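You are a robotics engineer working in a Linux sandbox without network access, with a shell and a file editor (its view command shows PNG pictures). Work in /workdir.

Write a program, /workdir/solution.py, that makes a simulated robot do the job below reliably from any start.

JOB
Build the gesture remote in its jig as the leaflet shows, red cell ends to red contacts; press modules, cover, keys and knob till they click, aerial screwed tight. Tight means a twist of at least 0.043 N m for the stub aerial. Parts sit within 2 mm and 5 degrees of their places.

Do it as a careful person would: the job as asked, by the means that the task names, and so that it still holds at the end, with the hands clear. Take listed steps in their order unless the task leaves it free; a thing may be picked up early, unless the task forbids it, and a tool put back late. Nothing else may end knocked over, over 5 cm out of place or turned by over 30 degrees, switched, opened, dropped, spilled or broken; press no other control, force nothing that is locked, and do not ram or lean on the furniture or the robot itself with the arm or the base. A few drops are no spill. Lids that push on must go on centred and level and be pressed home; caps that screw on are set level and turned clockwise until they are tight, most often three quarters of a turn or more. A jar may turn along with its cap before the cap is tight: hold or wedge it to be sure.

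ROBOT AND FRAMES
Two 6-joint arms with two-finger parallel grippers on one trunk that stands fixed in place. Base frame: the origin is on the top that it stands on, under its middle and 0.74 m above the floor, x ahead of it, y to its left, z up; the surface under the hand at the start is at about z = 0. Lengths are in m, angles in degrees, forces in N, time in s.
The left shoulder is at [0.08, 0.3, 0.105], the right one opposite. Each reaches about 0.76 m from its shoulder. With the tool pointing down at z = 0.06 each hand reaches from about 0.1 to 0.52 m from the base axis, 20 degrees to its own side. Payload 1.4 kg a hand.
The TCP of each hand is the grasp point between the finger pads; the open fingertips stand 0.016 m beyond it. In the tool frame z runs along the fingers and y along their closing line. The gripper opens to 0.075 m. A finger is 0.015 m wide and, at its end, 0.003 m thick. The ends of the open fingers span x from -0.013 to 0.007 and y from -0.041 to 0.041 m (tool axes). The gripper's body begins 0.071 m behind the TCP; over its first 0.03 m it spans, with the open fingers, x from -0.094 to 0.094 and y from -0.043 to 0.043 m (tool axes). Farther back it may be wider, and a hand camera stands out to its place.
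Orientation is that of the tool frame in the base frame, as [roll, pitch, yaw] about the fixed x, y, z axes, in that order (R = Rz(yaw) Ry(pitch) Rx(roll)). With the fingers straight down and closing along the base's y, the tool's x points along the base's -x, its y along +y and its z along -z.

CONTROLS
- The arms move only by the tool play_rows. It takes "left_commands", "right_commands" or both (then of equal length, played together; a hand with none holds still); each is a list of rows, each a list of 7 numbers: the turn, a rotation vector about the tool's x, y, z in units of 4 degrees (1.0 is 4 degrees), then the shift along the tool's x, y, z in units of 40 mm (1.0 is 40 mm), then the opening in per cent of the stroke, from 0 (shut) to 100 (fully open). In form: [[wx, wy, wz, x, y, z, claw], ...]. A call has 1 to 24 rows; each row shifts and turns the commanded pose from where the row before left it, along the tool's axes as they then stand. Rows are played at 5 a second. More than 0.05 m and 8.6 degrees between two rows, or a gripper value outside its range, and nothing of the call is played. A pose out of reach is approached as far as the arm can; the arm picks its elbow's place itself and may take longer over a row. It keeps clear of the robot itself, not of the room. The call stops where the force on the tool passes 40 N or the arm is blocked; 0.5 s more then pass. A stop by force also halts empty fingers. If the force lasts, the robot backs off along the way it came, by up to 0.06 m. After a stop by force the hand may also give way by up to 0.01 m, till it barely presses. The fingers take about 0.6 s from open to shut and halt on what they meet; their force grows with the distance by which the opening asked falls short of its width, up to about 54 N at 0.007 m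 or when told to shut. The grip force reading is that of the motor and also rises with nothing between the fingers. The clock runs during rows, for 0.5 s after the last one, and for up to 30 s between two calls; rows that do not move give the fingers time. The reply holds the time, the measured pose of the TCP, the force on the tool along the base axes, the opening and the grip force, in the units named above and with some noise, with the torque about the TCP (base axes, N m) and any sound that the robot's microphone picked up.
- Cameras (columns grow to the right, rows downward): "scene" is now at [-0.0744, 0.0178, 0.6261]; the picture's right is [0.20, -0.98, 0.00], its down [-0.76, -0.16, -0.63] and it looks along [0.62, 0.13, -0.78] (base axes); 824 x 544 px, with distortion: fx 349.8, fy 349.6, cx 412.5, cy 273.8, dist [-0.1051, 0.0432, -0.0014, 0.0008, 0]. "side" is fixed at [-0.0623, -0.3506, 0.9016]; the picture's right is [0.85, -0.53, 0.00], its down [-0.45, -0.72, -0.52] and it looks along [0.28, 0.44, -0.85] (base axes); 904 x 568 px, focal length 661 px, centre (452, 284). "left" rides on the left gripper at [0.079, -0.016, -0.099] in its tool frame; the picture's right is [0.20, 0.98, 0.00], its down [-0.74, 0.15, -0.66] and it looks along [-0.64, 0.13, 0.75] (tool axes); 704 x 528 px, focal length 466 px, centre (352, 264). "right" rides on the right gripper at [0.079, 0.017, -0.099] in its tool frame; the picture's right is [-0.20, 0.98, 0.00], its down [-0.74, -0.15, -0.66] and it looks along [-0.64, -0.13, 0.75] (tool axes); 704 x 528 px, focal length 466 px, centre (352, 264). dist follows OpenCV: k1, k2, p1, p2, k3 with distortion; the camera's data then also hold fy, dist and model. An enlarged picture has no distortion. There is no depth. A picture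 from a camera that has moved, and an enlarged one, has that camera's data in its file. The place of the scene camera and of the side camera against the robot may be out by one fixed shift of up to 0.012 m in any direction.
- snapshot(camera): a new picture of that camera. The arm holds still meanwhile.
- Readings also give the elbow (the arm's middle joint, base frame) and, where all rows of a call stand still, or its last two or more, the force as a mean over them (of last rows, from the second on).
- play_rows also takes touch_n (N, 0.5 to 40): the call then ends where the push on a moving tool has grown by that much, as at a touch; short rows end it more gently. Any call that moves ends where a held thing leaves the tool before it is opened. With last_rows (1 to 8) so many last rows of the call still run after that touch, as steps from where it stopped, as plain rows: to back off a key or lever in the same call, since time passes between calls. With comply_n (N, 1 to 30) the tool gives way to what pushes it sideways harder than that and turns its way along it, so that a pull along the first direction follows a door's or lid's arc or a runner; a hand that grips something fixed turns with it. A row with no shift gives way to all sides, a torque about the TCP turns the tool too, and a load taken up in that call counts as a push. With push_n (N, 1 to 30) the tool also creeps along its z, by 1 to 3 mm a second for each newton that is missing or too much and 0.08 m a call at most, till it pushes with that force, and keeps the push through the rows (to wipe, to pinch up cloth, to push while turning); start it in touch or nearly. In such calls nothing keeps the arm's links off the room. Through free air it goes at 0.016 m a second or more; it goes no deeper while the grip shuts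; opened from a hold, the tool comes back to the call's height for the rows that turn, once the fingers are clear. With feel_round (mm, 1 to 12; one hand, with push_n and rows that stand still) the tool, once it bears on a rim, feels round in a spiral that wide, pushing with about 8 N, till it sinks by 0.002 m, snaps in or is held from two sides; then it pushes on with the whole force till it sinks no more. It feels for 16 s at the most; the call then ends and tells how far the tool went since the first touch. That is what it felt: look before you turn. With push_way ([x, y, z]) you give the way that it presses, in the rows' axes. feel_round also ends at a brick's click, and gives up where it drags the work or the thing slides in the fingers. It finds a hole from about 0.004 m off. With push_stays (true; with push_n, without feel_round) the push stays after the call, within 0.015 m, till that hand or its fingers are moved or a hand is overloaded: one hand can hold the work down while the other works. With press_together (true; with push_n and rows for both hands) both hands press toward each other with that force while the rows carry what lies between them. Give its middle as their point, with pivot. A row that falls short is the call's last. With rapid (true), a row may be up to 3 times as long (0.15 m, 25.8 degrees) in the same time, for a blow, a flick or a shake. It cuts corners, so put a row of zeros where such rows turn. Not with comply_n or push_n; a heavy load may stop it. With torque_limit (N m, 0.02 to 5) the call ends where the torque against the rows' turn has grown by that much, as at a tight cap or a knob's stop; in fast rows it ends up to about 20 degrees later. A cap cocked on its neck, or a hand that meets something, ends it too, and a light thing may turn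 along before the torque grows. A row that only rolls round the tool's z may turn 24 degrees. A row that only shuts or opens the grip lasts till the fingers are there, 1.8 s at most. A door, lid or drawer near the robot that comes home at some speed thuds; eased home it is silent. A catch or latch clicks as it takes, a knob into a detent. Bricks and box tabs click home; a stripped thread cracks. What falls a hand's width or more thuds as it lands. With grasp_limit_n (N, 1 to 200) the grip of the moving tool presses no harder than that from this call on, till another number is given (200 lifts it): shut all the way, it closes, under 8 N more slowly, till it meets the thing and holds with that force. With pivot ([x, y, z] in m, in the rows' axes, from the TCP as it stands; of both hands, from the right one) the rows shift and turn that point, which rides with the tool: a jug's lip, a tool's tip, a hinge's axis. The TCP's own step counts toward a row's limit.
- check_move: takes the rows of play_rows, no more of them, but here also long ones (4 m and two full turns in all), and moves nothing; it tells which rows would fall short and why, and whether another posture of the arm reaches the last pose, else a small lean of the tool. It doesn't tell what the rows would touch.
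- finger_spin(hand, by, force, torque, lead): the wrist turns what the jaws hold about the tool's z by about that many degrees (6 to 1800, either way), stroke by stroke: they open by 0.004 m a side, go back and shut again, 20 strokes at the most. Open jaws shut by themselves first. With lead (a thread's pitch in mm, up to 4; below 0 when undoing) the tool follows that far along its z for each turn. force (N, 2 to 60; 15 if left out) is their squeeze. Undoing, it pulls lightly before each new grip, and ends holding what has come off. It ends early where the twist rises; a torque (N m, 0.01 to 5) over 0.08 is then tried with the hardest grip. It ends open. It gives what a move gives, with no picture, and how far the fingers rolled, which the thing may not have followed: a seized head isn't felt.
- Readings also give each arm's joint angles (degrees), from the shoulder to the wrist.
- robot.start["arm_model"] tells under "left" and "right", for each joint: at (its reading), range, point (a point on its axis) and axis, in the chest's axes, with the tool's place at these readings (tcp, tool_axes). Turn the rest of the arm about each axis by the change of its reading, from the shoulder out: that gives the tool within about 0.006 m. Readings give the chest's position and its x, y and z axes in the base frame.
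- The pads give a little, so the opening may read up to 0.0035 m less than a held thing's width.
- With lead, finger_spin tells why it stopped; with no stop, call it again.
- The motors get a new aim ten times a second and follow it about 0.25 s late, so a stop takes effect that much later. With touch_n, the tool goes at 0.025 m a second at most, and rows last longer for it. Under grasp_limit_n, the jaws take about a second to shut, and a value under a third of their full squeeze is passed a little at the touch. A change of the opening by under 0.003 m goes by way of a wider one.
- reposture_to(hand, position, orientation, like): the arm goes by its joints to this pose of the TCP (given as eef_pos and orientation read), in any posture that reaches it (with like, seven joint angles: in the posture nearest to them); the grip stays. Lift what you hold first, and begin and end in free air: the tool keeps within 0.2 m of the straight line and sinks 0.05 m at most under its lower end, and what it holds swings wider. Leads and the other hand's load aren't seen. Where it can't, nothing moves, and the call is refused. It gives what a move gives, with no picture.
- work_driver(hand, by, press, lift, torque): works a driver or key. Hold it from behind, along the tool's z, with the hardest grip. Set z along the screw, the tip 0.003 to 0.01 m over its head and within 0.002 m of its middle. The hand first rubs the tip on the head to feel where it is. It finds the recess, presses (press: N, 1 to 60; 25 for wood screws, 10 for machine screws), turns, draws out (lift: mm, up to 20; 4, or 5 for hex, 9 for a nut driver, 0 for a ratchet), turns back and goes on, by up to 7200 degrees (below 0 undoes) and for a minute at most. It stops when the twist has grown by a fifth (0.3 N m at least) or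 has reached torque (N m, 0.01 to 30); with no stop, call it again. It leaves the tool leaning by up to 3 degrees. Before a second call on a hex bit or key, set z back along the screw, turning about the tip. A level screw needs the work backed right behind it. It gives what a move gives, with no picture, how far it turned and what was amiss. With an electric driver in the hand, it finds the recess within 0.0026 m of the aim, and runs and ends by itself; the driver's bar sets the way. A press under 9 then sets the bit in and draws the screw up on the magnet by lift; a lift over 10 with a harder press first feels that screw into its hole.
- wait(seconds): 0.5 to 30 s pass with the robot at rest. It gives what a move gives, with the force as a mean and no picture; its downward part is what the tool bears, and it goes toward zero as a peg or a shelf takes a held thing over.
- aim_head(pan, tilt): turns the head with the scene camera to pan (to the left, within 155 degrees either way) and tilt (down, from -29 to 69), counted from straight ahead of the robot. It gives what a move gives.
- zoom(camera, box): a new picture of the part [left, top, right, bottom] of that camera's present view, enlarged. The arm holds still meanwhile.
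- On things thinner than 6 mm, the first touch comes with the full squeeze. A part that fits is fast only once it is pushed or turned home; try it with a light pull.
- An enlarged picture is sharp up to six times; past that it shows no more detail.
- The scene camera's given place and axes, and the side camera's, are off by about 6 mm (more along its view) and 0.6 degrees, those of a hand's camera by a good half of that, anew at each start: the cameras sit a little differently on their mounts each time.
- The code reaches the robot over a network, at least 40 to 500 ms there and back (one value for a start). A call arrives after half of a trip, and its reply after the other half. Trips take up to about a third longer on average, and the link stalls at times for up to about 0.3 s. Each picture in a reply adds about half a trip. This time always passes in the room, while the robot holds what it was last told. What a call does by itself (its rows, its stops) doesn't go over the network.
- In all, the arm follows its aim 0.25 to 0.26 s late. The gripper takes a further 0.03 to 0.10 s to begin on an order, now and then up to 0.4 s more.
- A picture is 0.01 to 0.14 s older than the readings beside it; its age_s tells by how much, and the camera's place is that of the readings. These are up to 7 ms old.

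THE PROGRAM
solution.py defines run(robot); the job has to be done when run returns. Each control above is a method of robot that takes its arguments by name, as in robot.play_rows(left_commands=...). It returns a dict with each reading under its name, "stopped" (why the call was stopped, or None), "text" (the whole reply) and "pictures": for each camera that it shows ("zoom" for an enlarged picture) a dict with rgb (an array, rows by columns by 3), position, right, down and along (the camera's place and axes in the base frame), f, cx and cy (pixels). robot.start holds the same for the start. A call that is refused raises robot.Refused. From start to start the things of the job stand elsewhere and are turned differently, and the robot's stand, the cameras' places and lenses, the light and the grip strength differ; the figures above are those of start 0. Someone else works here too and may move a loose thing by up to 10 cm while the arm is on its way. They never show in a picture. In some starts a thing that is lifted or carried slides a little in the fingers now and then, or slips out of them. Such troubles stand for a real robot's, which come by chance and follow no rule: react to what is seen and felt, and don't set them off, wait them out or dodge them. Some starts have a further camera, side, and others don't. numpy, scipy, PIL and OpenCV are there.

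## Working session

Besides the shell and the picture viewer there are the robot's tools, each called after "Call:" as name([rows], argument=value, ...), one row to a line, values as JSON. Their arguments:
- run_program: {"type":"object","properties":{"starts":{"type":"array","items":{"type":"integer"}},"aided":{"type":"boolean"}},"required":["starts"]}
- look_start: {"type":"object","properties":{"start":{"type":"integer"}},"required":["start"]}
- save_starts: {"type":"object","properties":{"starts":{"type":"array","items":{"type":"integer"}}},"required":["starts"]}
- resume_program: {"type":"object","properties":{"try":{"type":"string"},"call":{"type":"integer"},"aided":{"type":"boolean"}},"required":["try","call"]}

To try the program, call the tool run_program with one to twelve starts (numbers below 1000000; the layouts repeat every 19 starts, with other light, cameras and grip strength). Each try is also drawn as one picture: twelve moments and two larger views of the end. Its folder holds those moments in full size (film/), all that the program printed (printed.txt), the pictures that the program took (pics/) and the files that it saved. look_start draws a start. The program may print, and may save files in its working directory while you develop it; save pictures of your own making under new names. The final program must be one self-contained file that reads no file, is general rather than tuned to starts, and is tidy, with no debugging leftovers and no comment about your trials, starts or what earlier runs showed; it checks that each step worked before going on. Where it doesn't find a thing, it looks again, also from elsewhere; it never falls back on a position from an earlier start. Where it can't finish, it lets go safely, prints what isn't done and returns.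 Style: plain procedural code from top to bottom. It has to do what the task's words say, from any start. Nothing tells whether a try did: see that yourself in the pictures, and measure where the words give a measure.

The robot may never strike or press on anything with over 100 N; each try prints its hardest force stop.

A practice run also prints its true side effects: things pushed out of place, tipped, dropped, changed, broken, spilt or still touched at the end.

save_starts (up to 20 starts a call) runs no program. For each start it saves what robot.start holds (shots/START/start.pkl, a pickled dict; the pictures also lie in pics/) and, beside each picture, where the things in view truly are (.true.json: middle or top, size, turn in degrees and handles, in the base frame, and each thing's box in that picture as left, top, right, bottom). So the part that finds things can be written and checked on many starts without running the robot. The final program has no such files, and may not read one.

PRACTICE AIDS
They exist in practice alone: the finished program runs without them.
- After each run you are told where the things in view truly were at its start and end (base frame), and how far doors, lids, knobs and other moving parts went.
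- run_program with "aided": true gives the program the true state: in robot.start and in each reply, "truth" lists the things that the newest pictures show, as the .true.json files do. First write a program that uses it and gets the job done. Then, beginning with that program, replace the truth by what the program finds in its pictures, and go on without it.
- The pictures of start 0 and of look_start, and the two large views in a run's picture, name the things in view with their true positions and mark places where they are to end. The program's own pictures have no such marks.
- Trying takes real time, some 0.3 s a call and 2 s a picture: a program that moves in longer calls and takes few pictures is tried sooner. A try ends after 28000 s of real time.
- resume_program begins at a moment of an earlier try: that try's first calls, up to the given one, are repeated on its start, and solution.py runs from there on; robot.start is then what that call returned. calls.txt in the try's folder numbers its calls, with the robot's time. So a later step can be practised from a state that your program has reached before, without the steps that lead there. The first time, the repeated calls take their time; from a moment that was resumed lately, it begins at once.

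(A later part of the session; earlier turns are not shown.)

```bash
cd /workdir && cat src/55_find.py
```

```text
# ---------------------------------------------------------------- finding the parts

def set_exposure(job, view):
    """Scale a view's brightness so that mat and table look as they should."""
    grid = picture_grid(view, 24)
    expected = look_along(view, bench_things(job) + loose_things(job) + view['in front'], grid)[4]
    scales = np.geomspace(0.2, 2.5, 60, dtype=np.float32)
    seen = sample(smooth_image(view, 1.5), grid)
    fits = np.log(TINT_ODDS[expected, tint_index(seen * scales[:, None, None])] + 1e-5).sum(1)
    view['gain'] = view['gain'] * scales[(gaussian_filter(fits, 2) - 10 * np.log(scales) ** 2).argmax()]


def outline_mask(view, things, grow):
    mask = np.zeros(view['size'][::-1], np.uint8)
    for shape, T in things:
        points = carry(T, shape['corners'])
        pixels, ahead = project(view, points), carry(inverse(view['T']), points)[:, 2] > 0.02
        for ring in shape['rings']:
            if ahead[ring].all():
                cv2.fillConvexPoly(mask, cv2.convexHull(np.clip(pixels[ring], -2e4, 2e4).astype(np.int32)), 1)
    return cv2.dilate(mask, np.ones((2 * int(grow) + 1,) * 2, np.uint8)) > 0


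def robot_mask(job, view):
    """Where a view may show the robot."""
    if view['in front']:
        return outline_mask(view, view['in front'] + held_things(arm_of(job, view['camera'])), 3)
    solids, hands = [cone('any', 0, 0, 0, 45, 115), box('any', -40, 0, 0, 200, 100, 50)], []
    for arm in job['arms']:
        foot = arm['foot'][:2] + arm['errors'][6:8]
        solids += [box('any', *foot / MM - [6, 0], 0, 5, 92, 210), cone('any', *foot / MM, 0, 140, 90)]
        balls = arm_balls(arm, joints_for(arm, arm['read'])) / MM
        solids += [cone('any', x, y, z - 0.7 * r, z + 0.7 * r, 2.2 * r, sides=8) for (x, y, z), r in zip(balls, BALL_RADII / MM)]
        hands.append((make_shape(finger_solids(arm['opening']) + PALM), hand_pose(arm)))
    return outline_mask(view, hands + [(make_shape(solids), np.eye(4))], 2)


def unexplained_patches(job, view):
    """Patches in a view that have a loose part's colour and are no known thing; small black ones come last."""
    shares = colour_shares(smooth_image(view))
    scale = view['f'] / max(view['T'][2, 3], 0.1)
    known, robot = outline_mask(view, loose_things(job), 3 * MM * scale + 1), robot_mask(job, view)
    built, patches = built_solids(job) + JIG, []
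    for colour in {part['colour'] for part in job['parts'] if not part['done']}:
        same = [solid for solid in built if LOOKS_LIKE.get(solid[0], solid[0]) in (colour, 'any')
                or (solid[0], colour) == ('board', 'green')]
        likely = (shares[colour] + shares['green'] * (colour == 'board')) * ~known
        if same:
            likely *= ~outline_mask(view, [(make_shape(same), job['bench'])], 2.5 * MM * scale + 1)
        mask = gaussian_filter(likely, (2.2 if colour in ('white', 'black') else 0.6) * MM * scale) > 0.5
        _, labels, stats, middles = cv2.connectedComponentsWithStats(mask.astype(np.uint8))
        on_robot = np.bincount(labels[robot], minlength=len(stats)) / stats[:, 4].clip(1)
        largest = max(part['shape']['radius'] for part in job['parts'] if part['colour'] == colour and not part['done'])
        for (_, _, wide, high, area), middle, share in zip(stats[1:], middles[1:], on_robot[1:]):
            point = at_height(view, middle, MAT_TOP)
            metres = carry(inverse(view['T']), point)[2] / view['f']
            if (on_table(job, point) and metres > 0 and 25 * MM ** 2 < area * metres ** 2 < 6 * largest ** 2
                    and (share < 0.25 or colour not in ('white', 'black'))):
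                patches.append({'colour': colour, 'pixel': middle, 'point': point, 'size': max(wide, high) * metres,
                                'area': area * metres ** 2})
    return sorted(patches, key=lambda patch: (patch['colour'] in ('black', 'white') and patch['area'] < 0.002, -patch['area']))


def evidence_maps(view, part, pixels, cell):
    """For each of a part's colours: how much the pixels speak for it and against the ground."""
    own = {LOOKS_LIKE.get(name, name) for name in part['shape']['colours']}
    shares = colour_shares(sample(smooth_image(view, max(0.5, 0.3 * cell)), pixels), own)
    ground = shares['mat'] + shares['wood']
    shares['board'] = shares['green'] = shares['board'] + shares['green']
    usable = in_picture(view, pixels, 1) & (sample(outline_mask(view, view['in front'], 2).astype(np.float32), pixels) < 0.5)
    maps = {name: 0.5 - 0.8 * ground if name == 'any' else 1.4 * shares[name] - 0.4 - 0.4 * ground for name in own}
    return {name: (value * usable).astype(np.float32) for name, value in maps.items()}


def painted(view, part, T, pixels, nearer_than=np.inf):
    """Which of the pixels a part at T would show in each of its colours; sides count less, as they mirror the ground."""
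    shape = part['shape']
    distance, face = cast_rays(shape, T, view['T'][:3, 3], rays(view, pixels.reshape(-1, 2)))
    names = np.array([LOOKS_LIKE.get(name, name) for name in shape['colours']])[shape['owner'][face]]
    weight = (distance < nearer_than) * np.where((names == 'white') & (shape['planes'][face, :3] @ T[2, :3] < 0.4), 0.2, 1.0)
    return {name: ((names == name) * weight).reshape(pixels.shape[:2]).astype(np.float32) for name in set(names)}


def pixel_window(middle, cell, half):
    steps = np.arange(-half, half + 1) * cell
    return np.stack(np.meshgrid(steps, steps), -1) + middle


def resting_pose(view, part, R, pixel, level):
    """A part turned by R, with its middle at the pixel and its lowest point at the level."""
    shape = part['shape']
    rise = -((shape['corners'] - shape['middle']) @ R[2]).min()
    return pose(at_height(view, pixel, level + rise), R) @ pose(-shape['middle'])


def lowest(part, T):
    return carry(T, part['shape']['corners'])[:, 2].min()


def way_to_ground(view, part, T):
    """The shift along the line of sight that sets a part on the mat or the table, unless it lies well above them."""
    gap = min((lowest(part, T) - level for level in (0.0, MAT_TOP)), key=abs)
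    sight = carry(T, part['shape']['middle']) - view['T'][:3, 3]
    return -gap * (gap < 4 * MM) * sight / sight[2]


def agreement(job, view, part, T):
    """How much of the view a part at T explains, in square mm, and what share of its own outline that is."""
    middle = carry(T, part['shape']['middle'])
    metres = np.linalg.norm(middle - view['T'][:3, 3]) / view['f']
    cell = 1.2 * part['shape']['radius'] / metres / 24
    pixels = pixel_window(project(view, middle), cell, 24)
    behind = look_along(view, bench_things(job)[:1], pixels.reshape(-1, 2))[0] + 3 * MM
    maps, masks = evidence_maps(view, part, pixels, cell), painted(view, part, T, pixels, behind)
    total = sum((maps[name] * mask).sum() for name, mask in masks.items())
    shown = sum(((maps[name] != 0) * mask).sum() for name, mask in masks.items())
    return total * (cell * metres / MM) ** 2, total / max(shown, 0.4 * sum(mask.sum() for mask in masks.values()), 1)


def bore_forward(view, part, T):
    """Turn a cap's pose end for end if the end that faces the camera says so."""
    height = part['shape']['high'][2]
    facing = T[:3, 2] @ unit(view['T'][:3, 3] - T[:3, 3])
    ring = carry(turns_about(UP, 16), np.array([[1.0, 0, 0], [2.0, 0, 0], [4.8, 0, 0], [5.8, 0, 0]]) * MM)
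    light = sample(smooth_image(view), project(view, carry(T, ring + UP * height * (facing > 0)))).sum(-1)
    hollow = np.median(light[:, :2]) < 0.85 * np.median(light[:, 2:])
    if abs(facing) > 0.25 and hollow != (facing < 0):
        return T @ pose(UP * height, turn(ASIDE, 180))
    return T


def propped(job, part, T):
    """Whether a part at T lies in one of its own ways, or leans on something."""
    if tipping(part, T[2, :3])[0] < 6:
        return True
    corners = carry(T, part['shape']['corners'])
    points = np.vstack([np.linspace(corners[a], corners[b], 8) for a, b in part['shape']['edges']])
    chart = height_map(fixed_things(job) + loose_things(job, part), T[:3, 3], part['shape']['radius'] + 0.02, MM)
    heights = heights_at(widened(chart, 2 * MM), points)
    return np.any((heights > points[:, 2] - 2.5 * MM) & (heights > points[:, 2].min() + 3 * MM))


def refine(job, view, part, T, tilt, twists=(0,)):
    """Fit a loose part's edges, letting it tilt by about that many degrees. Gives the pose and how good it is."""
    shape, big = part['shape'], part['shape']['radius'] > 0.05
    others = bench_things(job) + loose_things(job, part)
    size = view['f'] / np.linalg.norm(T[:3, 3] - view['T'][:3, 3]) * MM
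    rise = 10 if big else 2.5 if view['in front'] else 0.5 + tilt / 4
    weights = weights_from(spread([20, 20, rise], [tilt, tilt, 12]), T[:3, :3] @ shape['middle'])
    aligned = coarse_align(view, shape, T, others, int((12 if big else 4) * size) + 1, twists)
    reaches = [int(np.clip(r * size, 2, 24)) for r in ((6, 3, 1.5, 1) if big else (2.4, 1.3, 0.7))]
    T, share, _ = fit_edges([view], shape, aligned, others, T, weights, reaches, 250)
    area, fill = agreement(job, view, part, T)
    score = (area + 0.5 * (shape['radius'] / MM) ** 2 * share) * (0.3 + share) * (1 if propped(job, part, T) else 0.7)
    return {'part': part, 'T': T, 'share': share, 'fill': fill, 'score': score}


def likely_poses(job, view, part, pixel, reach):
    """The poses, lying any way within some metres of a pixel, in which a part best covers its colours; and how they may tilt."""
    shape, ground = part['shape'], at_height(view, pixel, MAT_TOP)
    cell = 1.25 * shape['radius'] * view['f'] / np.linalg.norm(ground - view['T'][:3, 3]) / 16
    slack = int(np.ceil(reach / (1.25 * shape['radius'] / 16)))
    maps = evidence_maps(view, part, pixel_window(pixel, cell, 16 + slack), cell)
    window, trials, chosen = pixel_window(pixel, cell, 16), [], []
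    level = MAT_TOP * (within_mat(job, ground) > -0.005)
    for index, up in enumerate(part['lies']):
        same = np.sum(carry(part['turns'], up[None])[:, 0] @ up > 0.999)
        for facing in np.arange(0, 360 / same, 15):
            R = turn(UP, facing) @ turn_between(up, UP)
            masks = painted(view, part, resting_pose(view, part, R, pixel, level), window)
            scores = sum(cv2.matchTemplate(maps[name], mask, cv2.TM_CCORR) for name, mask in masks.items())
            _, score, _, at = cv2.minMaxLoc(scores)
            trials.append((score * (1.15 if index == 0 else 1), index, R, pixel + (np.array(at) - slack) * cell))
    trials.sort(key=lambda trial: -trial[0])
    for score, index, R, middle in trials:
        alike = [other for other in chosen if other[0] == index]
        if score > max(0.75 * trials[0][0], 0) and len(chosen) < 6 and len(alike) < 2 and all(
                apart(pose(R=R) @ part['turns'], pose(R=other[1]))[1].min() > 35 for other in alike):
            chosen.append((index, R, middle))
    poses = []
    for index, R, middle in chosen:
        built = view['T'][2, 3] + rays(view, middle)[2] * min(look_along(view, bench_things(job), middle[None])[0][0], 2)
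        for level in (0, MAT_TOP, built):
            T = resting_pose(view, part, R, middle, level)
            inside = within_mat(job, carry(T, shape['middle']))
            if (inside < 0.008 if level == 0 else inside > -0.002 if level == MAT_TOP else level > MAT_TOP + 2 * MM):
                poses.append((T, 1 if index == 0 else 2.5 if index < len(part['rests']) else 9))
    return poses


def is_twin(job, view, part, T):
    """Whether a part at T would show just where another of its sort is known to be."""
    sight = unit(carry(T, part['shape']['middle']) - view['T'][:3, 3])
    return any(np.linalg.norm(np.cross(carry(other['T'], other['shape']['middle']) - view['T'][:3, 3], sight)) < 6 * MM
               for other in job['parts'] if other is not part and other['name'] == part['name'] and other['T'] is not None)


def search(job, view, part, pixel, reach):
    """The likeliest pose of a part near a pixel, with how good it is; or None."""
    twists = (0, -5, 5) if part['shape']['radius'] > 0.02 else (0,)
    known = [] if part['T'] is None or np.linalg.norm(project(view, carry(part['T'], part['shape']['middle'])) - pixel) > 1 else [part['T']]
    found = ([refine(job, view, part, T, tilt, twists) for T, tilt in likely_poses(job, view, part, pixel, reach)]
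             + [refine(job, view, part, T, 1.5, twists) for T in known])
    log(job, '  search', part['name'], [(round(f['score']), round(float(f['share']), 2), round(float(f['fill']), 2), round(float(angle_between(f['T'][:3, 2], UP)))) for f in found])  #DEV
    best = max([one for one in found if not is_twin(job, view, part, one['T'])], key=lambda one: one['score'], default=None)
    if best is None or (best['fill'] < 0.3 and best['share'] < 0.5):
        return None
    freed = refine(job, view, part, best['T'], 8)
    best = freed if freed['score'] > 1.07 * best['score'] else best
    if part['kind'] in ('key', 'knob'):
        best['T'] = bore_forward(view, part, best['T'])
    return best if best['share'] > 0.28 else None


def by_outline(job, view, part):
    """Measure a part where it is expected by its edges alone, since a shiny one may mirror other colours; or None."""
    T, part['T'] = part['T'], None
    found = refine(job, view, {**part, 'shape': make_shape([('any', *solid[1:]) for solid in part['solids']])}, T, 1.5, (0, -6, 6))
    log(job, 'outline', part['name'], found['share'])  #DEV
    middle = carry(found['T'], part['shape']['middle'])
    return found if found['share'] > 0.42 and not covered(view, loose_things(job), project(view, middle).clip(0, view['size'] - 1)) else None


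def well_in_view(view, part, T):
    pixels = project(view, carry(T, part['shape']['corners']))
    return in_picture(view, pixels, 3).mean() > (0.6 if part['shape']['radius'] > 0.05 else 0.97)


def is_missing(job, part):
    return part['T'] is None and not part['done'] and all(arm['held'] is not part for arm in job['arms'])


def covered(view, things, pixel):
    return outline_mask(view, things, 4)[tuple(np.round(pixel[::-1]).astype(int))]


def forget_absent(job, view):
    """Forget the places of loose parts where the view shows bare ground."""
    robot, shares = robot_mask(job, view), colour_shares(smooth_image(view))
    for part in job['parts']:
        if part['T'] is not None and not part['done'] and well_in_view(view, part, part['T']):
            outline = outline_mask(view, [(part['shape'], part['T'])], 0)
            rows, columns = np.nonzero(outline & ~robot)
            if len(rows) > 0.8 * outline.sum() > 0:
                some = np.c_[columns, rows][::len(rows) // 200 + 1]
                open_to_view = look_along(view, [(part['shape'], part['T'])] + bench_things(job)[:1], some)[1] != 1
                if open_to_view.mean() > 0.7 and (shares['mat'] + shares['wood'])[rows, columns].mean() > 0.88:
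                    log(job, 'gone', part['name'])  #DEV
                    part['T'] = None


def explain_view(job, view):
    """Give the unexplained patches in a view to the missing parts that suit them best."""
    taken = []
    for patch in unexplained_patches(job, view)[:10]:
        kinds = {part['name']: part for part in job['parts'][::-1] if is_missing(job, part) and part['colour'] == patch['colour']
                 and 0.03 < patch['area'] / part['shape']['radius'] ** 2 < 6}
        if not covered(view, taken, patch['pixel']):
            found = [search(job, view, part, patch['pixel'], 0.9 * part['shape']['radius']) for part in kinds.values()]
            best = max([one for one in found if one], key=lambda one: one['score'], default=None)
            if best:
                part = best['part']
                taken.append((part['shape'], best['T']))
                if well_in_view(view, part, best['T']) and best['share'] * best['fill'] > 0.2:
                    part['T'] = shifted(best['T'], way_to_ground(view, part, best['T']))
                    log(job, 'found', part['name'], carry(best['T'], part['shape']['middle']) / MM, angle_between(best['T'][:3, 2], UP), best['share'], best['fill'])  #DEV


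def scan(job, camera):
    """Look over all that a camera sees, with a closer look at each patch that may be a missing part."""
    view = take_view(job, camera)
    if job['eyes'][camera]['gain'] is None:
        balance_colours(job, view)
    set_exposure(job, view)
    forget_absent(job, view)
    log_view(job, 'scan ' + camera, view, loose_things(job))  #DEV
    looked = []
    for patch in unexplained_patches(job, view):
        if (any(is_missing(job, part) and part['colour'] == patch['colour'] for part in job['parts']) and len(looked) < 25
                and not covered(view, loose_things(job), patch['pixel'])
                and all(np.linalg.norm(patch['point'] - point) > 0.02 for point in looked)):
            looked.append(patch['point'])
            close = take_view(job, camera, patch['point'], max(0.1, 1.5 * patch['size']))
            set_exposure(job, close)
            explain_view(job, close)
            log_view(job, 'close ' + patch['colour'], close, loose_things(job))  #DEV


def aim_head(job, pan):
    note_reply(job, job['robot'].aim_head(pan=float(pan), tilt=55))


def survey(job, wanted):
    """Look for parts with the head, with the arms put in one place and another. False if some stay missing."""
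    ahead = heading(job['bench'][:3, 3]) / 2
    for short_by in (0, 50, 100):
        for pan in (ahead, ahead + 30, ahead - 30):
            if any(is_missing(job, part) for part in wanted):
                for arm in job['arms']:
                    park(job, arm, short_by)
                aim_head(job, pan)
                scan(job, 'scene')
    return not any(is_missing(job, part) for part in wanted)


def comb(job, part):
    """Look for a part with the hands' cameras, over the whole bench and from several sides."""
    spots = [job['bench'][:3, 3] * [1, 1, 0]] + [np.array([x, y, 0]) for y in (0.15, 0.4, -0.15, -0.4) for x in (0.42, 0.17)]
    for swivel in (0, 80, -80):
        for spot in spots:
            arm = job['arms'][int(spot[1] < 0)]
            if is_missing(job, part) and on_table(job, spot - [0.05, 0, 0]):
                take_turn(job, arm)
                set_opening(arm, 0.075)
                try:
                    travel(job, arm, viewpoint(job, arm, spot, swivel, 0, 0, 0.2))
                except RuntimeError:
                    continue
                scan(job, arm['side'])


def seek(job, part):
    """Find a part that is not where it was: from where the hand stands, then with the head, then with both hands."""
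    for arm in job['arms']:
        if arm['parked'] is None:
            scan(job, arm['side'])
    if not survey(job, [part]):
        comb(job, part)
    if is_missing(job, part):
        part['tries'] += 2
        raise RuntimeError('the %s was not found' % part['name'])
```

```bash
cd /workdir && cat src/60_plan.py src/40_room.py
```

```text
# ---------------------------------------------------------------- choosing grips

PICK_GAP, RELEASE_GAP, CELL_DROP = 2.5 * MM, 2.0 * MM, 5 * MM
CELL_DIP, ROUGH, STROKE = 8, 12, 80


def goal_of(job, part):
    return job['bench'] @ part['place']


def release_pose(job, part):
    """Where a part is let go: a cell a little over its cradle, which has no room for fingers; all else in its place."""
    return shifted(goal_of(job, part), CELL_DROP * (part['kind'] == 'cell') * UP)


def dipped(job, part, T):
    """A pose of a cell or the tool, tipped so that the cell's flat end goes into the cradle first."""
    goal = release_pose(job, part)
    return nudged(T, np.r_[2 * MM * goal[:3, 0], np.radians(CELL_DIP) * np.cross(goal[:3, 0], UP)], goal[:3, 3])


def levelled(part, T):
    """The same pose of a round part, turned about its axis so that its y lies level."""
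    if len(part['turns']) < 12:
        return T
    axis = unit(rotation_vector(part['turns'][1, :3, :3]))
    trials = T @ pose(R=turn(axis, np.arange(360.0)))
    return trials[trials[:, 2, 2 if part['kind'] == 'cell' else 0].argmax()] if abs(T[2, :3] @ axis) < 0.9 else T


def screwing_strain(arm, T, stud):
    """The strain of a clockwise stroke about the stud that begins at the tool poses T."""
    swings = pose(stud) @ pose(R=turn(UP, -np.linspace(-6, STROKE, 4))) @ pose(-stud)
    return strain(arm, swings[:, None] @ T, 0.012).max(0)


def grip_costs(job, part, T, fitting):
    """For each arm and each grip: the least cost of taking it with the part at T, and the pose of the part that it goes with."""
    charts = surroundings(job, carry(T, part['shape']['middle']), part)
    alike = T @ part['turns']
    tools = alike[:, None] @ part['grips']
    usable = ((angle_between(tools[..., :3, 2], -UP) < (32 if fitting else 52)) & (np.abs(tools[..., 2, 1]) < 0.55)
              & (part['fitting'] | (not fitting)))
    costs = np.full((2,) + usable.shape, np.inf)
    screwing = fitting and part['kind'] == 'aerial'
    costs[:, usable] = [(screwing_strain(arm, tools[usable], T[:3, 3]) if screwing else strain(arm, tools[usable]))
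                        + 6 * tools[usable][:, 2, 1] ** 2 for arm in job['arms']]
    usable = np.isfinite(costs).any(0)
    costs[:, usable] += crowding(charts, tools[usable], np.broadcast_to(part['widths'], usable.shape)[usable],
                                 RELEASE_GAP if fitting else PICK_GAP)
    if not fitting:
        for arm, cost in zip(job['arms'], costs):
            mm, degrees = apart(tools[usable], hand_pose(arm))
            cost[usable] += np.minimum(degrees / 60, 0.5) + 0.3 * (mm > 120)
        for tried in part['shunned']:
            mm, degrees = apart(tools[usable], tried)
            costs[:, usable] += 2.5 * np.exp(-(mm / 10) ** 2 - (degrees / 25) ** 2)
    return costs.min(1), alike[costs.argmin(1)]


def fittings(job, part):
    if 'fittings' not in part:
        T = release_pose(job, part)
        costs, goals = grip_costs(job, part, T, True)
        if part['kind'] == 'cell':
            costs = np.maximum(costs, grip_costs(job, part, shifted(dipped(job, part, T), 4 * MM * UP), True)[0])
        part['fittings'] = costs, goals
    return part['fittings']


def free_spots(job, part, arms):
    """Places on the mat or the table with room to put a part down, handy for the arms; and the headings that fit there."""
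    shape, centre = part['shape'], np.array([0.3, 0.0])
    chart = widened(height_map(fixed_things(job) + loose_things(job, part), centre, 0.55, 0.004), 0.008)
    spots = np.stack(np.meshgrid(np.arange(0.12, 0.5, 0.015), np.arange(-0.4, 0.41, 0.015), [0.0]), -1).reshape(-1, 3)
    inside = within_mat(job, spots) / MM
    spots[:, 2] = np.where(inside > 0, MAT_TOP, 0.0)
    reach = sum(((np.linalg.norm(spots - arm['foot'], axis=1) - 0.3) / 0.08) ** 2 for arm in arms) + 1.0 * (inside < 0)
    spots, reach = spots[np.abs(inside) > 28], reach[np.abs(inside) > 28]
    found = []
    for margin in (0.03, 0.018, 0.008):
        if shape['radius'] < 0.05:
            half = np.array([1, 1]) * (shape['radius'] + margin)
        else:
            half = shape['high'][:2] + margin / 3
        footprint = np.stack(np.meshgrid(*[np.linspace(-h, h, int(h / 0.006) + 2) for h in half], [0.0]), -1).reshape(-1, 3)
        footprint = footprint[np.linalg.norm(footprint, axis=1) <= (half[0] if shape['radius'] < 0.05 else 1)]
        footprints = carry(turns_about(UP, 24 if shape['radius'] >= 0.05 else 1), footprint)
        for index in np.argsort(reach)[:500]:
            if all(np.linalg.norm(spots[index] - other[0]) > 0.035 for other in found):
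                fits = (heights_at(chart, footprints + spots[index]) < spots[index, 2] + 0.5 * MM).all(1)
                if fits.any():
                    found.append((spots[index], np.resize(fits, 24), (0.03 - margin) * 60))
                    if len(found) % 3 == 0:
                        break
    return found


def tipping(part, up):
    """For the upward directions in a part's frame: how far it would topple, and how far from upright it would then lie."""
    rests = carry(part['turns'], part['rests'])
    if len(part['turns']) > 12:
        axis = unit(rotation_vector(part['turns'][1, :3, :3]))
        off = np.abs(angle_between(up, axis)[..., None] - angle_between(part['rests'], axis))
    else:
        off = angle_between(up[..., None, None, :], rests).min(-2)
    return off.min(-1), angle_between(part['rests'], UP)[off.argmin(-1)]


def put_downs(part, picks):
    """The best ways to set a part down level with the fingers, as near upright as can be: cost, grip, pitch, height, tilt."""
    grip, pitch = [a.ravel() for a in np.meshgrid(np.flatnonzero(np.isfinite(picks)), np.arange(-50, 51, 5.0))]
    tools = tool_pose(np.zeros(3), 0, pitch)
    parts = tools @ inverse(part['grips'][grip])
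    topple, tilt = tipping(part, parts[:, 2, :3])
    keep = topple <= {'key': 26, 'knob': 31, 'module': 22, 'cell': 26}.get(part['kind'], 2)
    if part['kind'] == 'module':
        on_long_side = (np.abs(parts[:, 2, 0]) < 0.3) & (-0.38 < parts[:, 2, 2]) & (parts[:, 2, 2] < 0.71)
        keep &= on_long_side | (tilt < 1) | (tilt > 179) | (part['costs'][grip] >= ROUGH)
    grip, pitch, tools, parts, topple, tilt = [a[keep] for a in (grip, pitch, tools, parts, topple, tilt)]
    resting = -carry(parts, part['shape']['corners'])[..., 2].min(1)
    height = np.maximum(resting, 1.5 * MM - carry(tools, HAND[:, :3])[..., 2].min(1))
    cost = (picks[grip] + part['costs'][grip] + (topple / 14) ** 2 + (height - resting) / MM + (pitch / 35) ** 2
            + np.where(tilt > 1, 6 + tilt / 12, 0))
    cost[height - resting > (3.5 if part['kind'] != 'aerial' else 0.5) * MM] = np.inf
    chosen, kinds = [], set()
    for i in np.argsort(cost):
        kind = (pitch[i] // 10, tilt[i], tuple(np.round(part['grips'][grip[i], :3, 1])))
        if np.isfinite(cost[i]) and kind not in kinds and len(chosen) < 10:
            kinds.add(kind)
            chosen.append((cost[i] - (pitch[i] / 35) ** 2, grip[i], pitch[i], height[i], tilt[i]))
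    return chosen


def onward_cost(job, part, T, places):
    """The cost of fitting a part from each of the upright poses, leaving aside what lies near it."""
    best = np.full(len(T), np.inf)
    for arm, costs in zip(job['arms'], places + part['costs']):
        grips = [g for g in np.argsort(costs)[:12] if np.isfinite(costs[g])]
        if grips:
            tools = (T[:, None] @ part['turns'][::max(1, len(part['turns']) // 4)])[:, :, None] @ part['grips'][grips]
            best = np.minimum(best, (strain(arm, tools) + costs[grips]).min((1, 2)))
    return best


def add_rough_grips(part):
    """Last resorts for a part that lies awkwardly: pinch it from above any way round, and let it turn in the fingers."""
    corners, grips = carry(part['T'], part['shape']['corners']) / MM, []
    narrowest = np.ptp(corners @ turn(UP, np.arange(180.0)), axis=1)[:, 1].argmin()
    for off in range(-75, 91, 15):
        R = turn(UP, narrowest + off)
        low, high = (corners @ R).min(0), (corners @ R).max(0)
        length, width, _ = high - low
        if width < 62:
            slides = np.outer([0, -0.17, 0.17] + [-0.35, 0.35] * (off == 0), length * R[:, 0])
            grips += grips_across(R @ (low + high) / 2, R[:, 1], width, (1, 3), slides, range(-30, 31, 15), ROUGH + width / 3, False)
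    for key, column in zip(('grips', 'widths', 'costs', 'fitting'), zip(*grips)):
        part[key] = np.concatenate([part[key], inverse(part['T']) @ column if key == 'grips' else column])
    del part['fittings']


def plan_part(job, part, only=None):
    """Choose arm and grip to take a part with, and where it goes then: home, or down again for a better grip; or None."""
    (places, goals), (picks, poses) = fittings(job, part), grip_costs(job, part, levelled(part, part['T']), False)
    picks[[only is not None and arm is not only for arm in job['arms']]] += 5
    costs = picks + 1.5 * places + part['costs']
    a, g = np.unravel_index(costs.argmin(), costs.shape)
    best = {'cost': costs[a, g], 'arm': job['arms'][a], 'grip': g, 'from': poses[a, g], 'to': goals[a, g], 'home': True}
    fitter = job['arms'][places.min(1).argmin()]
    for a, arm in enumerate(job['arms']):
        if best['cost'] < picks[a].min() + 1.5 * places.min() + 3:
            continue
        ways = put_downs(part, picks[a])
        for spot, fits, squeeze in free_spots(job, part, [arm, fitter]) if ways else []:
            charts = surroundings(job, spot, part)
            for cost, g, pitch, height, tilt in ways:
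                tools = tool_pose(spot + height * UP, np.arange(0, 360, 15.0), pitch)
                tools[:, :2, 3] += spot[:2] - carry(tools @ inverse(part['grips'][g]), part['shape']['middle'][None])[:, 0, :2]
                laid = tools @ inverse(part['grips'][g])
                costs = cost + 3 + squeeze + strain(arm, tools) + crowding(charts, tools, np.full(24, part['widths'][g]), PICK_GAP)
                costs[~fits[np.round(heading(laid[:, :3, 0]) / 15).astype(int) % 24]] = np.inf
                if costs.min() > best['cost']:
                    continue
                if tilt < 1:
                    righted = pose(laid[:, :3, 3], np.array([turn_between(T[:3, 2], UP) @ T[:3, :3] for T in laid]))
                    costs += onward_cost(job, part, righted, 1.5 * places)
                else:
                    costs += 1.5 * places.min() + 3 * (tools[:, :3, 0] @ unit(spot - arm['foot'])) ** 2
                if costs.min() < best['cost']:
                    best = {'cost': costs.min(), 'arm': arm, 'grip': g, 'from': poses[a, g], 'to': laid[costs.argmin()],
                            'home': False}
    return best if np.isfinite(best['cost']) else None
# ---------------------------------------------------------------- what stands in the hands' way

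def built_solids(job):
    """What can be seen of the remote as far as it is built, in its own frame."""
    done = [part for part in job['parts'] if part['done']]
    kinds = [part['kind'] for part in done]
    if 'cover' in kinds:
        solids, hidden = set_at(place_at(0, 0, BOARD_SEAT), STEMS), ('cell', 'board', 'module')
    else:
        solids, hidden = ([], ('cell',)) if 'board' in kinds else (TRAY_INSIDE, ())
    return TRAY + solids + [solid for part in done if part['kind'] not in hidden for solid in set_at(part['place'], part['solids'])]


def update_bench(job):
    job['remote shape'], job['bench shape'] = make_shape(built_solids(job)), make_shape(built_solids(job) + JIG + MAT)


def loose_things(job, but=None):
    return [(part['shape'], part['T']) for part in job['parts']
            if part['T'] is not None and not part['done'] and part is not but]


def fixed_things(job):
    feet = [cone('black', *(arm['foot'][:2] + arm['errors'][6:8]) / MM, 0, 70, 76) for arm in job['arms']]
    posts = feet + [cone('black', 0, 0, 0, 40, 100), cone('black', 0, 0, 0, 600, 50)]
    return [(job['bench shape'], job['bench']), (make_shape(PEGS + RAILS + LEAFLET + WALL), job['bench']), (make_shape(posts), np.eye(4))]


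def within_mat(job, points):
    """How far points lie inside the mat's edge, in m."""
    right, away, _ = np.moveaxis(carry(inverse(job['bench']), points), -1, 0)
    return np.minimum(0.34 - np.abs(right), 0.16 - np.abs(away - 0.015))


def on_table(job, point):
    right, away, _ = carry(inverse(job['bench']), point) / MM
    return TABLE_ENDS[0] < right < TABLE_ENDS[1] and away < 200 and point[0] > 0.02


def height_map(things, centre, half, step):
    """The heights of the things' tops on a square grid."""
    corner, size = centre[:2] - half, int(2 * half / step) + 1
    heights, outlines = np.zeros((size, size), np.float32), []
    for shape, T in things:
        points = carry(T, shape['corners'])
        cells = np.round((points[:, :2] - corner) / step * 16).astype(np.int32)
        outlines += [(points[ring, 2].max(), cells[ring]) for ring in shape['rings']]
    for top, cells in sorted(outlines, key=lambda outline: outline[0]):
        cv2.fillConvexPoly(heights, cv2.convexHull(cells), float(top), shift=4)
    return {'corner': corner, 'step': step, 'heights': heights}


def widened(chart, margin):
    size = 2 * int(round(margin / chart['step'])) + 1
    return {**chart, 'heights': cv2.dilate(chart['heights'], cv2.getStructuringElement(cv2.MORPH_ELLIPSE, (size, size)))}


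def heights_at(chart, points):
    cells = np.clip(((points[..., :2] - chart['corner']) / chart['step'] + 0.5).astype(int), 0, len(chart['heights']) - 1)
    return chart['heights'][cells[..., 1], cells[..., 0]]


def hand_outline():
    """Points on the hand in its own frame, with how far each moves out with the held width and with the gap beside it."""
    points = []
    for z, least, thick in [(15.5, -4, 2), (12.5, -7, 2.8), (9, -10, 3.6), (4, -14.5, 4.5), (-2, -20, 5.4), (-10, -27, 6.5),
                            (-22, -37.5, 11), (-38, -52, 17.5), (-52, -95, 26)]:
        for side in (-1, 1):
            along = np.linspace(least, 7, int(np.ceil((7 - least) / (5 if z > -12 else 15))) + 1)
            points += [(x, side * thick, z, side, side) for x in along]
            points += [(x, side * 0.7, z, side, side * out) for x in (along if z > 15 else (least, 7)) for out in (0, 0.7)]
    points += [(x, y, -55, 0, 0) for x in (-95, -65, -30, 0) for y in (-42, -20, 0, 20, 42)]
    points += [(x, y, z, 0, 0) for x, z in [(72, -90), (100, -100)] for y in (-32, -10, 10, 32)]
    points += [(x, y, -170, 0, 0) for x in (-80, -10) for y in (-40, 40)]
    return np.array(points) * [MM, MM, MM, 1, 1]


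HAND = hand_outline()


def hand_points(T, width, gap):
    sideways = HAND[:, 3] * np.asarray(width)[..., None] / 2 + HAND[:, 4] * gap
    return carry(T, HAND[:, :3]) + sideways[..., None] * T[..., None, :3, 1]


def surroundings(job, centre, but):
    """Height maps round a place, each with the cost of a hand that is clear of it but not of the one before."""
    fixed = fixed_things(job)
    hard, both = [height_map(things, centre, 0.22, MM) for things in (fixed, fixed + loose_things(job, but))]
    return [(widened(both, 4 * MM), 0.0), (widened(both, 2 * MM), 0.6), (widened(both, MM), 1.5), (both, 4.0),
            (widened(hard, MM), 9.0), (hard, 12.0)]


def crowding(charts, T, widths, gap):
    """The cost of the hand's nearness to other things at each of the poses."""
    cost = np.full(len(T), np.inf)
    for first in range(0, len(T), 1500):
        which = np.arange(first, min(first + 1500, len(T)))
        points = hand_points(T[which], widths[which], gap)
        for chart, price in charts:
            clear = (points[..., 2] > heights_at(chart, points) + 1.2 * MM).all(1)
            cost[which[clear]] = price
            which, points = which[~clear], points[~clear]
    return cost


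HAND_BALLS = np.array([(-44, 0, -120, 45), (82, 20, -114, 19)] + [(x, side * y, z, radius) for side in (-1, 1) for x, y, z, radius in [
    (-84, 52, -58, 18), (-44, 40, -50, 24), (-5, 42, -60, 26), (-7, 33, -2, 17)]]) * MM
BALL_RADII = np.r_[np.array([48, 45, 40, 40, 50, 60, 45, 35, 35, 42, 50]) * MM, HAND_BALLS[:, 3]]
POST_BALLS = np.array([[-0.15 * z, 0, z, 0.025 if z else 0.06] for z in np.arange(0, 0.6, 0.04)])


def arm_balls(arm, q):
    """The centres of balls that cover an arm, from its foot to its hand."""
    shoulder, elbow, wrist, centre = np.moveaxis(arm_points(arm, q), -2, 0)
    links = [a + (b - a) * share for a, b in ((shoulder, elbow), (elbow, wrist)) for share in (0.25, 0.5, 0.75, 1.0)]
    foot = np.broadcast_to(arm['foot'] + 0.04 * UP, shoulder.shape)
    hand = carry(forward(arm, q), HAND_BALLS[:, :3] * [1, -arm['outward'], 1])
    return np.concatenate([np.stack([foot, shoulder] + links + [centre], -2), hand], -2)


def rod_gap(points, first, last, radius):
    """How far points lie outside a round rod between two ends."""
    along = last - first
    share = np.clip(np.sum((points - first) * along, -1, keepdims=True) / np.sum(along * along, -1, keepdims=True), 0, 1)
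    return np.linalg.norm(points - first - share * along, axis=-1) - radius


def body_gap(arm, q):
    """How far an arm keeps from its own foot and upper arm, the head's post, the other arm and the wall."""
    balls = arm_balls(arm, q).astype(np.float32)
    hand, foot = balls[..., 11:, :], arm['foot']
    others = np.linalg.norm(balls[..., 3:, None, :] - arm['keep off'][:, :3].astype(np.float32), axis=-1) - arm['keep off'][:, 3]
    plate = np.stack([hand[..., 0] - foot[0] - 0.04, np.abs(np.abs(hand[..., 1]) - abs(foot[1])) - 0.103, hand[..., 2] - 0.05], -1)
    own = np.minimum.reduce([rod_gap(hand, foot, foot + 0.07 * UP, 0.045), rod_gap(hand, balls[..., 1:2, :], balls[..., 5:6, :], 0.04),
                             np.linalg.norm(plate.clip(0), axis=-1)])
    return np.minimum.reduce([(others.min(-1) - BALL_RADII[3:]).min(-1), (own - BALL_RADII[11:]).min(-1),
                              (arm['wall'] - balls[..., 1] - BALL_RADII).min(-1)])


def rest_pose(arm, swing):
    return tool_pose(arm['foot'] + turn(UP, swing * arm['outward']) @ [0.33, 0, 0.2], swing * arm['outward'], 15)


def mark_out(job):
    """Choose how far aside each arm rests, and note what the other must then keep off."""
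    for arm in job['arms']:
        arm['wall'], arm['keep off'] = carry(job['bench'], [TABLE_ENDS[0] * MM, 0, 0])[1] - 0.015, POST_BALLS
        swings = np.arange(-10, 101, 5)
        clear = np.array([body_gap(arm, joints_for(arm, rest_pose(arm, swing))) > 0.025 for swing in swings])
        arm['rest'] = swings[max(np.cumprod(clear).sum() - 1, 0)]
    for arm, other in zip(job['arms'], job['arms'][::-1]):
        arm['keep off'] = np.r_[POST_BALLS, np.c_[arm_balls(other, joints_for(other, rest_pose(other, other['rest']))), BALL_RADII]]


def strain(arm, T, rise=0.03):
    """The cost of tool poses to an arm that must also get that far above them."""
    q = joints_to_reach(arm, np.stack([T, shifted(T, rise * UP)]))
    room, elbow = joint_room(q).min(0), np.nan_to_num(np.degrees(q[..., 2]).min(0))
    gap = np.full(room.shape, -1.0)
    gap[room > 1] = body_gap(arm, q[0][room > 1])
    cost = ((angle_between(T[..., :3, 2], -UP) / 28) ** 2 + 1.5 * np.clip(1 - room / 7, 0, None)
            + np.clip(45 - elbow, 0, None) / 12 + 4 * np.clip(1 - gap / 0.035, 0, None) ** 2 + np.clip(9 - gap / MM, 0, None))
    return np.where(gap > -0.008, cost, np.inf)
```

```bash
cd /workdir && ./lg 25 79 400 'plan|look|grip|in hand|locate|remote|aimed|lowered|felt|pushed|placed|DONE|NOT YET|ERR|over|reply' | head -130 | cut -c1-170; cat runs/025_start79/printed.txt | head -30
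```

```text
  498   65 in hand radio module 0.42 [-3.1 -0.6 1.5 0.6 -3.0 0.2] w 25.20 [41.6 44.1 42.6 42.2 33.6 33.8 24.1 32.1]
  506   65 locate right 0.36 [-0.4 1.2 0.0 0.0 -0.0 -0.0]
  506   65 look radio module (0.52 0.56) [-1.3 0.7 0.1] 1.58 18.54
  506   65 plan radio module right 0.78 True tilt 8.45 4.91 95.66  
  511   66 locate right 0.22 [0.5 1.2 0.0 0.0 0.0 -0.0]
  511   66 look radio module (0.67 0.64) [1.1 3.3 -3.2] 0.64 15.07
  511   66 plan radio module right 0.34 True tilt 9.82 2.37 1.59  
  519   66 grip 18.00 17.00 [0.2 -0.4 -0.4] gap 5.00
  524   66 checkpoint 378 over radio module
  524   66 locate right 0.21 [-1.1 -0.1 0.1 0.1 0.3 0.1]
  524   66 remote 0.14 [0.1 -0.0 -0.0 -0.0 -0.0 -0.1]
  524   67 in hand radio module 0.35 [0.1 -0.0 -0.0 -0.2 0.6 -0.3] w 17.00 [34.8 34.4 34.8 36.3 28.4 35.8 28.0 20.2]
  524   67 aimed 0.58 0.67
  530   67 locate right 0.21 [-0.7 0.5 0.3 -0.0 -0.0 0.2]
  530   67 remote 0.15 [0.1 -0.0 -0.0 -0.0 -0.0 -0.1]
  530   67 in hand radio module 0.38 [0.6 0.0 -0.7 0.0 0.1 0.3] w 17.00 [38.1 39.4 38.6 38.0 28.5 34.7 28.2 31.3]
  530   67 aimed 0.70 0.75
  536   67 over radio module [-1.8 -1.2 6.7] [0.0 0.0 0.0]
  537   67 lowered radio module [-2.0 -2.0 4.5]
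  554   67   reply 394  {'the right tool went since the first touch': [0.0002, 0.0002, 0.0006]} F [-1.0 -0.3 -0.6] [-2.5 -1.1 12.2]
  554   67 felt radio module [-0.2 0.2 13.6] False time: 554.1 left_eef_pos: [0.1366, 0.6006, 0.197] left_orientation: [179.2, 13.1, -107.0] left_wrist_force: [-1.0, -0.3
  555   67 locate right 0.19 [-0.3 -0.4 -0.1 -0.1 -0.3 -0.3]
  555   67 remote 0.14 [-0.0 0.0 0.1 -0.0 0.0 0.2]
  555   68 in hand radio module 0.36 [-0.0 -0.1 -0.8 0.8 -1.8 -0.3] w 17.00 [36.1 36.0 37.3 36.3 24.7 36.4 24.3 30.5]
  555   68 aimed 1.22 1.30
  560   68 locate right 0.19 [0.6 -0.7 0.7 -0.2 -0.4 -0.1]
  560   68 remote 0.14 [-0.7 0.3 -0.0 0.0 -0.0 0.1]
  560   69 in hand radio module 0.40 [0.3 0.1 -0.4 -0.0 -0.1 -0.1] w 17.00 [39.9 41.0 40.4 39.0 26.2 40.0 25.8 29.9]
  560   69 aimed 1.47 1.38
  566   69 over radio module [-1.5 -2.6 6.5] [0.0 0.0 0.0]
  568   69 lowered radio module [-2.0 -3.1 5.1]
  584   69   reply 410  {'the right tool went since the first touch': [0.0002, 0.0001, 0.0003]} F [0.8 0.0 -0.8] [0.9 2.4 14.2]
  584   69 felt radio module [0.2 -1.6 13.8] False time: 584.5 left_eef_pos: [0.1367, 0.6005, 0.1969] left_orientation: [179.3, 13.1, -107.0] left_wrist_force: [0.8, 0.0,
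  586   69 locate right 0.18 [-0.3 -0.6 -0.1 -0.2 -0.3 -0.2]
  586   69 remote 0.15 [0.0 0.1 0.1 -0.0 -0.0 0.3]
  586   70 in hand radio module 0.36 [0.2 -0.1 -0.9 0.9 -1.6 0.2] w 17.00 [36.0 35.6 35.7 34.8 26.6 34.8 35.2 20.4]
  586   70 aimed 2.10 3.15
  591   70 locate right 0.19 [0.7 -1.3 0.8 -0.2 -0.5 -0.2]
  591   70 remote 0.14 [-0.9 0.2 -0.0 0.0 -0.0 0.2]
  591   70 in hand radio module 0.44 [0.2 0.0 -0.3 -0.0 -0.1 -0.1] w 17.00 [43.7 43.8 46.0 40.9 28.3 41.0 29.6 27.3]
  591   70 aimed 2.30 3.28
  597   71 over radio module [-1.8 -2.7 7.1] [0.9 0.0 0.0]
  598   71   reply 426 stopped in row 5 (right hand): the force on the tool passed its limit at 41 N (the readings are from after the  F [0.5 -0.9 1.2] [-2.3 -2.9 12.8]
  598   71 ERR 426 the right hand was stopped 
  602   71 in hand radio module 0.43 [-0.0 -0.1 -0.2 0.5 -1.1 0.2] w 17.00 [43.2 42.7 42.9 39.4 28.3 40.7 30.8 27.9]
  609   71 locate right 0.20 [3.1 0.8 0.0 -0.0 -0.0 0.0]
  609   72 look radio module (0.70 0.62) [1.6 0.9 -2.8] 0.62 15.87
  609   72 plan buzzer left 8.95 False tilt 30.40 241.26 60.09  (to [345.0 380.0 26.5] 10.00)
  624   73 locate left 0.00 [0.0 -0.1 0.0 -0.0 0.0 0.0]
  624   73 look buzzer (0.55 0.62) [-1.8 -0.3 2.1] 89.37 2.16
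  624   74 plan buzzer left 8.09 False tilt 29.57 3.24 1.33  (to [345.0 380.0 26.5] 10.00)
  633   74 grip 16.00 14.80 [-0.8 -0.7 -0.3] gap 5.00
  640   74 in hand buzzer 0.64 [0.0 -0.2 -1.9 1.8 -1.0 1.2] w 14.80 []
  647   74 locate left 0.00 [0.0 -0.2 -0.0 -0.0 -0.0 0.0]
  647   75 look buzzer (0.50 0.52) [-0.4 -1.9 -0.4] 0.66 18.81
  647   75 plan buzzer left 0.50 True tilt 0.66 6.97 154.30  
  658   75 locate left 0.01 [-0.0 0.7 -0.0 0.0 -0.0 -0.0]
  658   76 look buzzer (0.83 0.60) [1.0 1.6 0.0] 0.75 18.02
  658   76 plan buzzer left 0.01 True tilt 0.75 1.07 0.68  
  665   76 grip 16.00 14.80 [0.4 0.2 -0.5] gap 5.00
  672   76 checkpoint 473 over buzzer
  672   76 locate left 0.17 [-1.9 0.4 1.4 -0.1 -0.2 0.1]
  672   76 remote 0.07 [0.4 -0.1 0.0 -0.0 0.0 -0.1]
  672   77 in hand buzzer 0.13 [4.2 -0.3 0.6 0.1 0.2 0.2] w 14.80 [12.8 8.6 6.9 8.4 6.2 6.2 8.0 4.0]
  672   77 aimed 0.55 0.00
  678   77 locate left 0.16 [-1.5 0.9 1.1 -0.1 -0.2 0.2]
  678   77 remote 0.06 [0.0 -0.4 -0.0 0.0 -0.0 -0.2]
  678   77 in hand buzzer 0.51 [-0.0 0.1 -0.5 -0.5 0.8 -0.9] w 14.80 []
  678   77 aimed 1.05 1.33
  681   77 over buzzer [-0.4 -0.2 8.0] [0.0 0.0 0.0]
  683   77 lowered buzzer [-1.5 0.9 1.4]
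  685   77 pushed 7 [-5.1 4.8 -6.0] False
  687   77 pushed 11 [-5.7 5.2 -9.6] False
  689   77 pushed 16 [-6.2 4.9 -10.6] False
  694   77 locate left 0.18 [-1.2 -0.6 0.7 -0.2 -0.2 0.3]
  694   77 remote 0.07 [-0.3 0.1 -0.0 0.0 -0.0 -0.2]
  694   78 placed buzzer [-16.4 -9.4 -13.2] 0.09 [-3.5 1.9 1.9 6.5 -6.7 -4.3] off 4.91
  694   78 NOT YET buzzer fast False off inf
  696   78 locate left 0.19 [-0.9 -1.2 0.8 -0.2 -0.3 0.3]
  696   78 remote 0.07 [0.5 -0.0 0.0 0.0 0.0 -0.2]
  696   78 placed buzzer [-14.3 -11.5 -14.1] 0.03 [-3.5 0.6 2.5 0.6 3.9 -1.8] off 2.64
  696   78 NOT YET buzzer fast False off inf
  696   78 plan buzzer left 0.10 True tilt 3.94 9.54 5.06  
  698   78 locate left 0.11 [-0.7 -0.1 0.0 -0.0 0.0 0.0]
  698   79 look buzzer (0.47 0.72) [-13.4 -6.9 -16.4] 75.44 23.70
  698   79 plan buzzer none [276.4 103.0 31.8] 75.44
  698   80 ERR 499 no way to grip the buzzer 
  698   81 plan tilt module left 26.96 False tilt 9.61 85.35 65.79  (to [345.0 380.0 24.4] 180.00)
  706   81 locate left 0.07 [-1.1 -2.2 0.0 -0.0 0.0 0.0]
  706   81 look tilt module (0.49 0.73) [1.8 -0.6 -2.1] 179.39 15.85
  706   82 plan tilt module left 26.48 False tilt 9.62 1.95 0.89  (to [345.0 380.0 24.4] 180.00)
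  714   82 grip 22.00 21.10 [-1.3 0.2 -1.0] gap 5.00
  719   83 in hand tilt module 0.44 [-0.1 0.2 1.3 -1.0 0.3 -0.9] w 21.10 [43.6 43.8 25.6 26.8 17.5 34.8 23.7 39.6]
  721   83 ERR 515 the tilt module turned in the fingers 
  722   83   reply 516 stopped in row 2 (left hand): the held thing left the tool; the commanded pose is now the measured one  F [-0.4 -0.6 1.7] [0.6 0.1 -0.5]
  722   83 ERR 516 the tilt module slipped from the fingers 
  722   84 plan tilt module left 23.27 False tilt 39.02 15.99 178.44  (to [330.0 290.0 28.1] 105.00)
  731   84 locate left 0.00 [0.0 -1.7 -0.0 -0.0 0.0 -0.0]
  731   85 look tilt module (0.53 0.17) [-1.2 -0.3 -0.1] 179.67 17.96
  731   85 plan tilt module left 23.23 False tilt 30.19 1.87 8.37  (to [315.0 350.0 28.1] 105.00)
  741   85 grip 22.00 21.10 [-0.5 -1.1 0.9] gap 5.00
  752   86 in hand tilt module 0.36 [1.7 0.1 1.6 -0.3 -0.8 -0.1] w 21.10 [36.4 36.7 26.7 29.1 27.2 33.4 27.9 34.6]
  760   86 locate left 0.43 [0.5 13.3 -0.6 -0.1 -0.1 0.2]
  760   87 look tilt module (0.39 0.70) [-0.0 19.6 -2.8] 62.57 17.75
  760   87 plan radio module left 1.03 True tilt 0.62 444.79 61.99  
  767   87 locate left 0.00 [0.0 0.0 0.0 0.0 -0.0 0.0]
  767   87 look radio module (0.59 0.56) [1.4 -2.8 -0.7] 0.74 17.22
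  767   87 plan radio module left 0.23 True tilt 0.74 2.96 0.23  
  775   88 grip 18.00 17.00 [0.4 0.5 -1.1] gap 5.00
  780   88 checkpoint 553 over radio module
  780   88 locate left 0.23 [-1.3 -0.6 -0.2 0.1 -0.3 0.4]
  780   88 remote 0.15 [0.1 0.0 0.0 -0.0 0.0 -0.0]
  780   88 in hand radio module 0.39 [1.1 -0.0 -0.0 -0.1 0.9 0.2] w 17.00 [39.4 39.1 39.7 34.7 20.7 34.5 18.4 28.1]
  780   88 aimed 0.93 0.90
  786   88 locate left 0.22 [-0.4 -0.6 1.0 0.2 0.1 0.2]
  786   89 remote 0.14 [0.1 0.2 -0.0 -0.0 0.0 0.0]
  786   89 in hand radio module 0.38 [0.2 -0.0 -0.2 -0.0 0.1 -0.1] w 17.00 [38.1 37.2 37.0 35.5 20.3 34.4 22.6 24.2]
  786   89 aimed 1.02 0.99
  792   89 over radio module [0.3 1.2 5.8] [0.0 0.0 0.0]
  794   89   reply 568 stopped in row 5 (left hand): the force on the tool passed its limit at 40 N (the readings are from after the   F [-0.8 -0.3 15.7] [0.3 -0.3 0.4]
  794   89 ERR 568 the left hand was stopped 
  798   90 in hand radio module 0.37 [0.2 -0.0 -0.5 0.7 3.6 -0.2] w 17.00 [36.6 36.2 35.5 36.4 28.1 33.4 21.5 24.6]
  803   90   reply 576 stopped in row 2 (left hand): the force on the tool changed by as much as was asked; the commanded pose now li  F [-0.9 0.8 1.0] [-1.0 -0.2 -1.2]
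  806   90 locate left 0.00 [0.0 0.0 0.0 0.0 -0.0 -0.0]
  806   91 look radio module (0.57 0.54) [0.4 -1.1 -1.7] 3.23 16.30
  806   91 plan radio module left 2.03 True tilt 11.76 4.24 12.06  
  809   91 locate left 0.00 [0.0 0.0 0.0 0.0 0.0 -0.0]
  809   91 look radio module (0.57 0.70) [1.0 -0.4 0.4] 2.03 18.52
  809   91 plan radio module left 1.89 True tilt 11.26 1.20 1.82  
  817   91 grip 18.00 17.00 [-0.8 -0.0 -0.6] gap 5.00
Trying again: the board slipped from the fingers.
Trying again: the tilt module is not where it was.
Trying again: the right hand was stopped.
Trying again: no way to grip the buzzer.
Trying again: the tilt module turned in the fingers.
Trying again: the tilt module slipped from the fingers.
Trying again: the left hand was stopped.
Trying again: the left hand was stopped.
Trying again: no way to grip the buzzer.
Trying again: no way to grip the buzzer.
Trying again: the buzzer is not where it was.
Trying again: the radio module is not where it was.
Trying again: found no steady way to grip the radio module.
Trying again: the buzzer is not where it was.
Trying again: the buzzer is not where it was.
Trying again: no way to grip the buzzer.
Trying again: the tilt module is not where it was.
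Trying again: no way to grip the tilt module.
Trying again: the buzzer is not where it was.
Trying again: no way to grip the buzzer.
Trying again: no way to grip the buzzer.
Stopped: gave up on the tilt module.
Not fitted: tilt module, radio module, buzzer, cover, blue key, purple key, yellow key, green key, red key, white key, knob, aerial.
```

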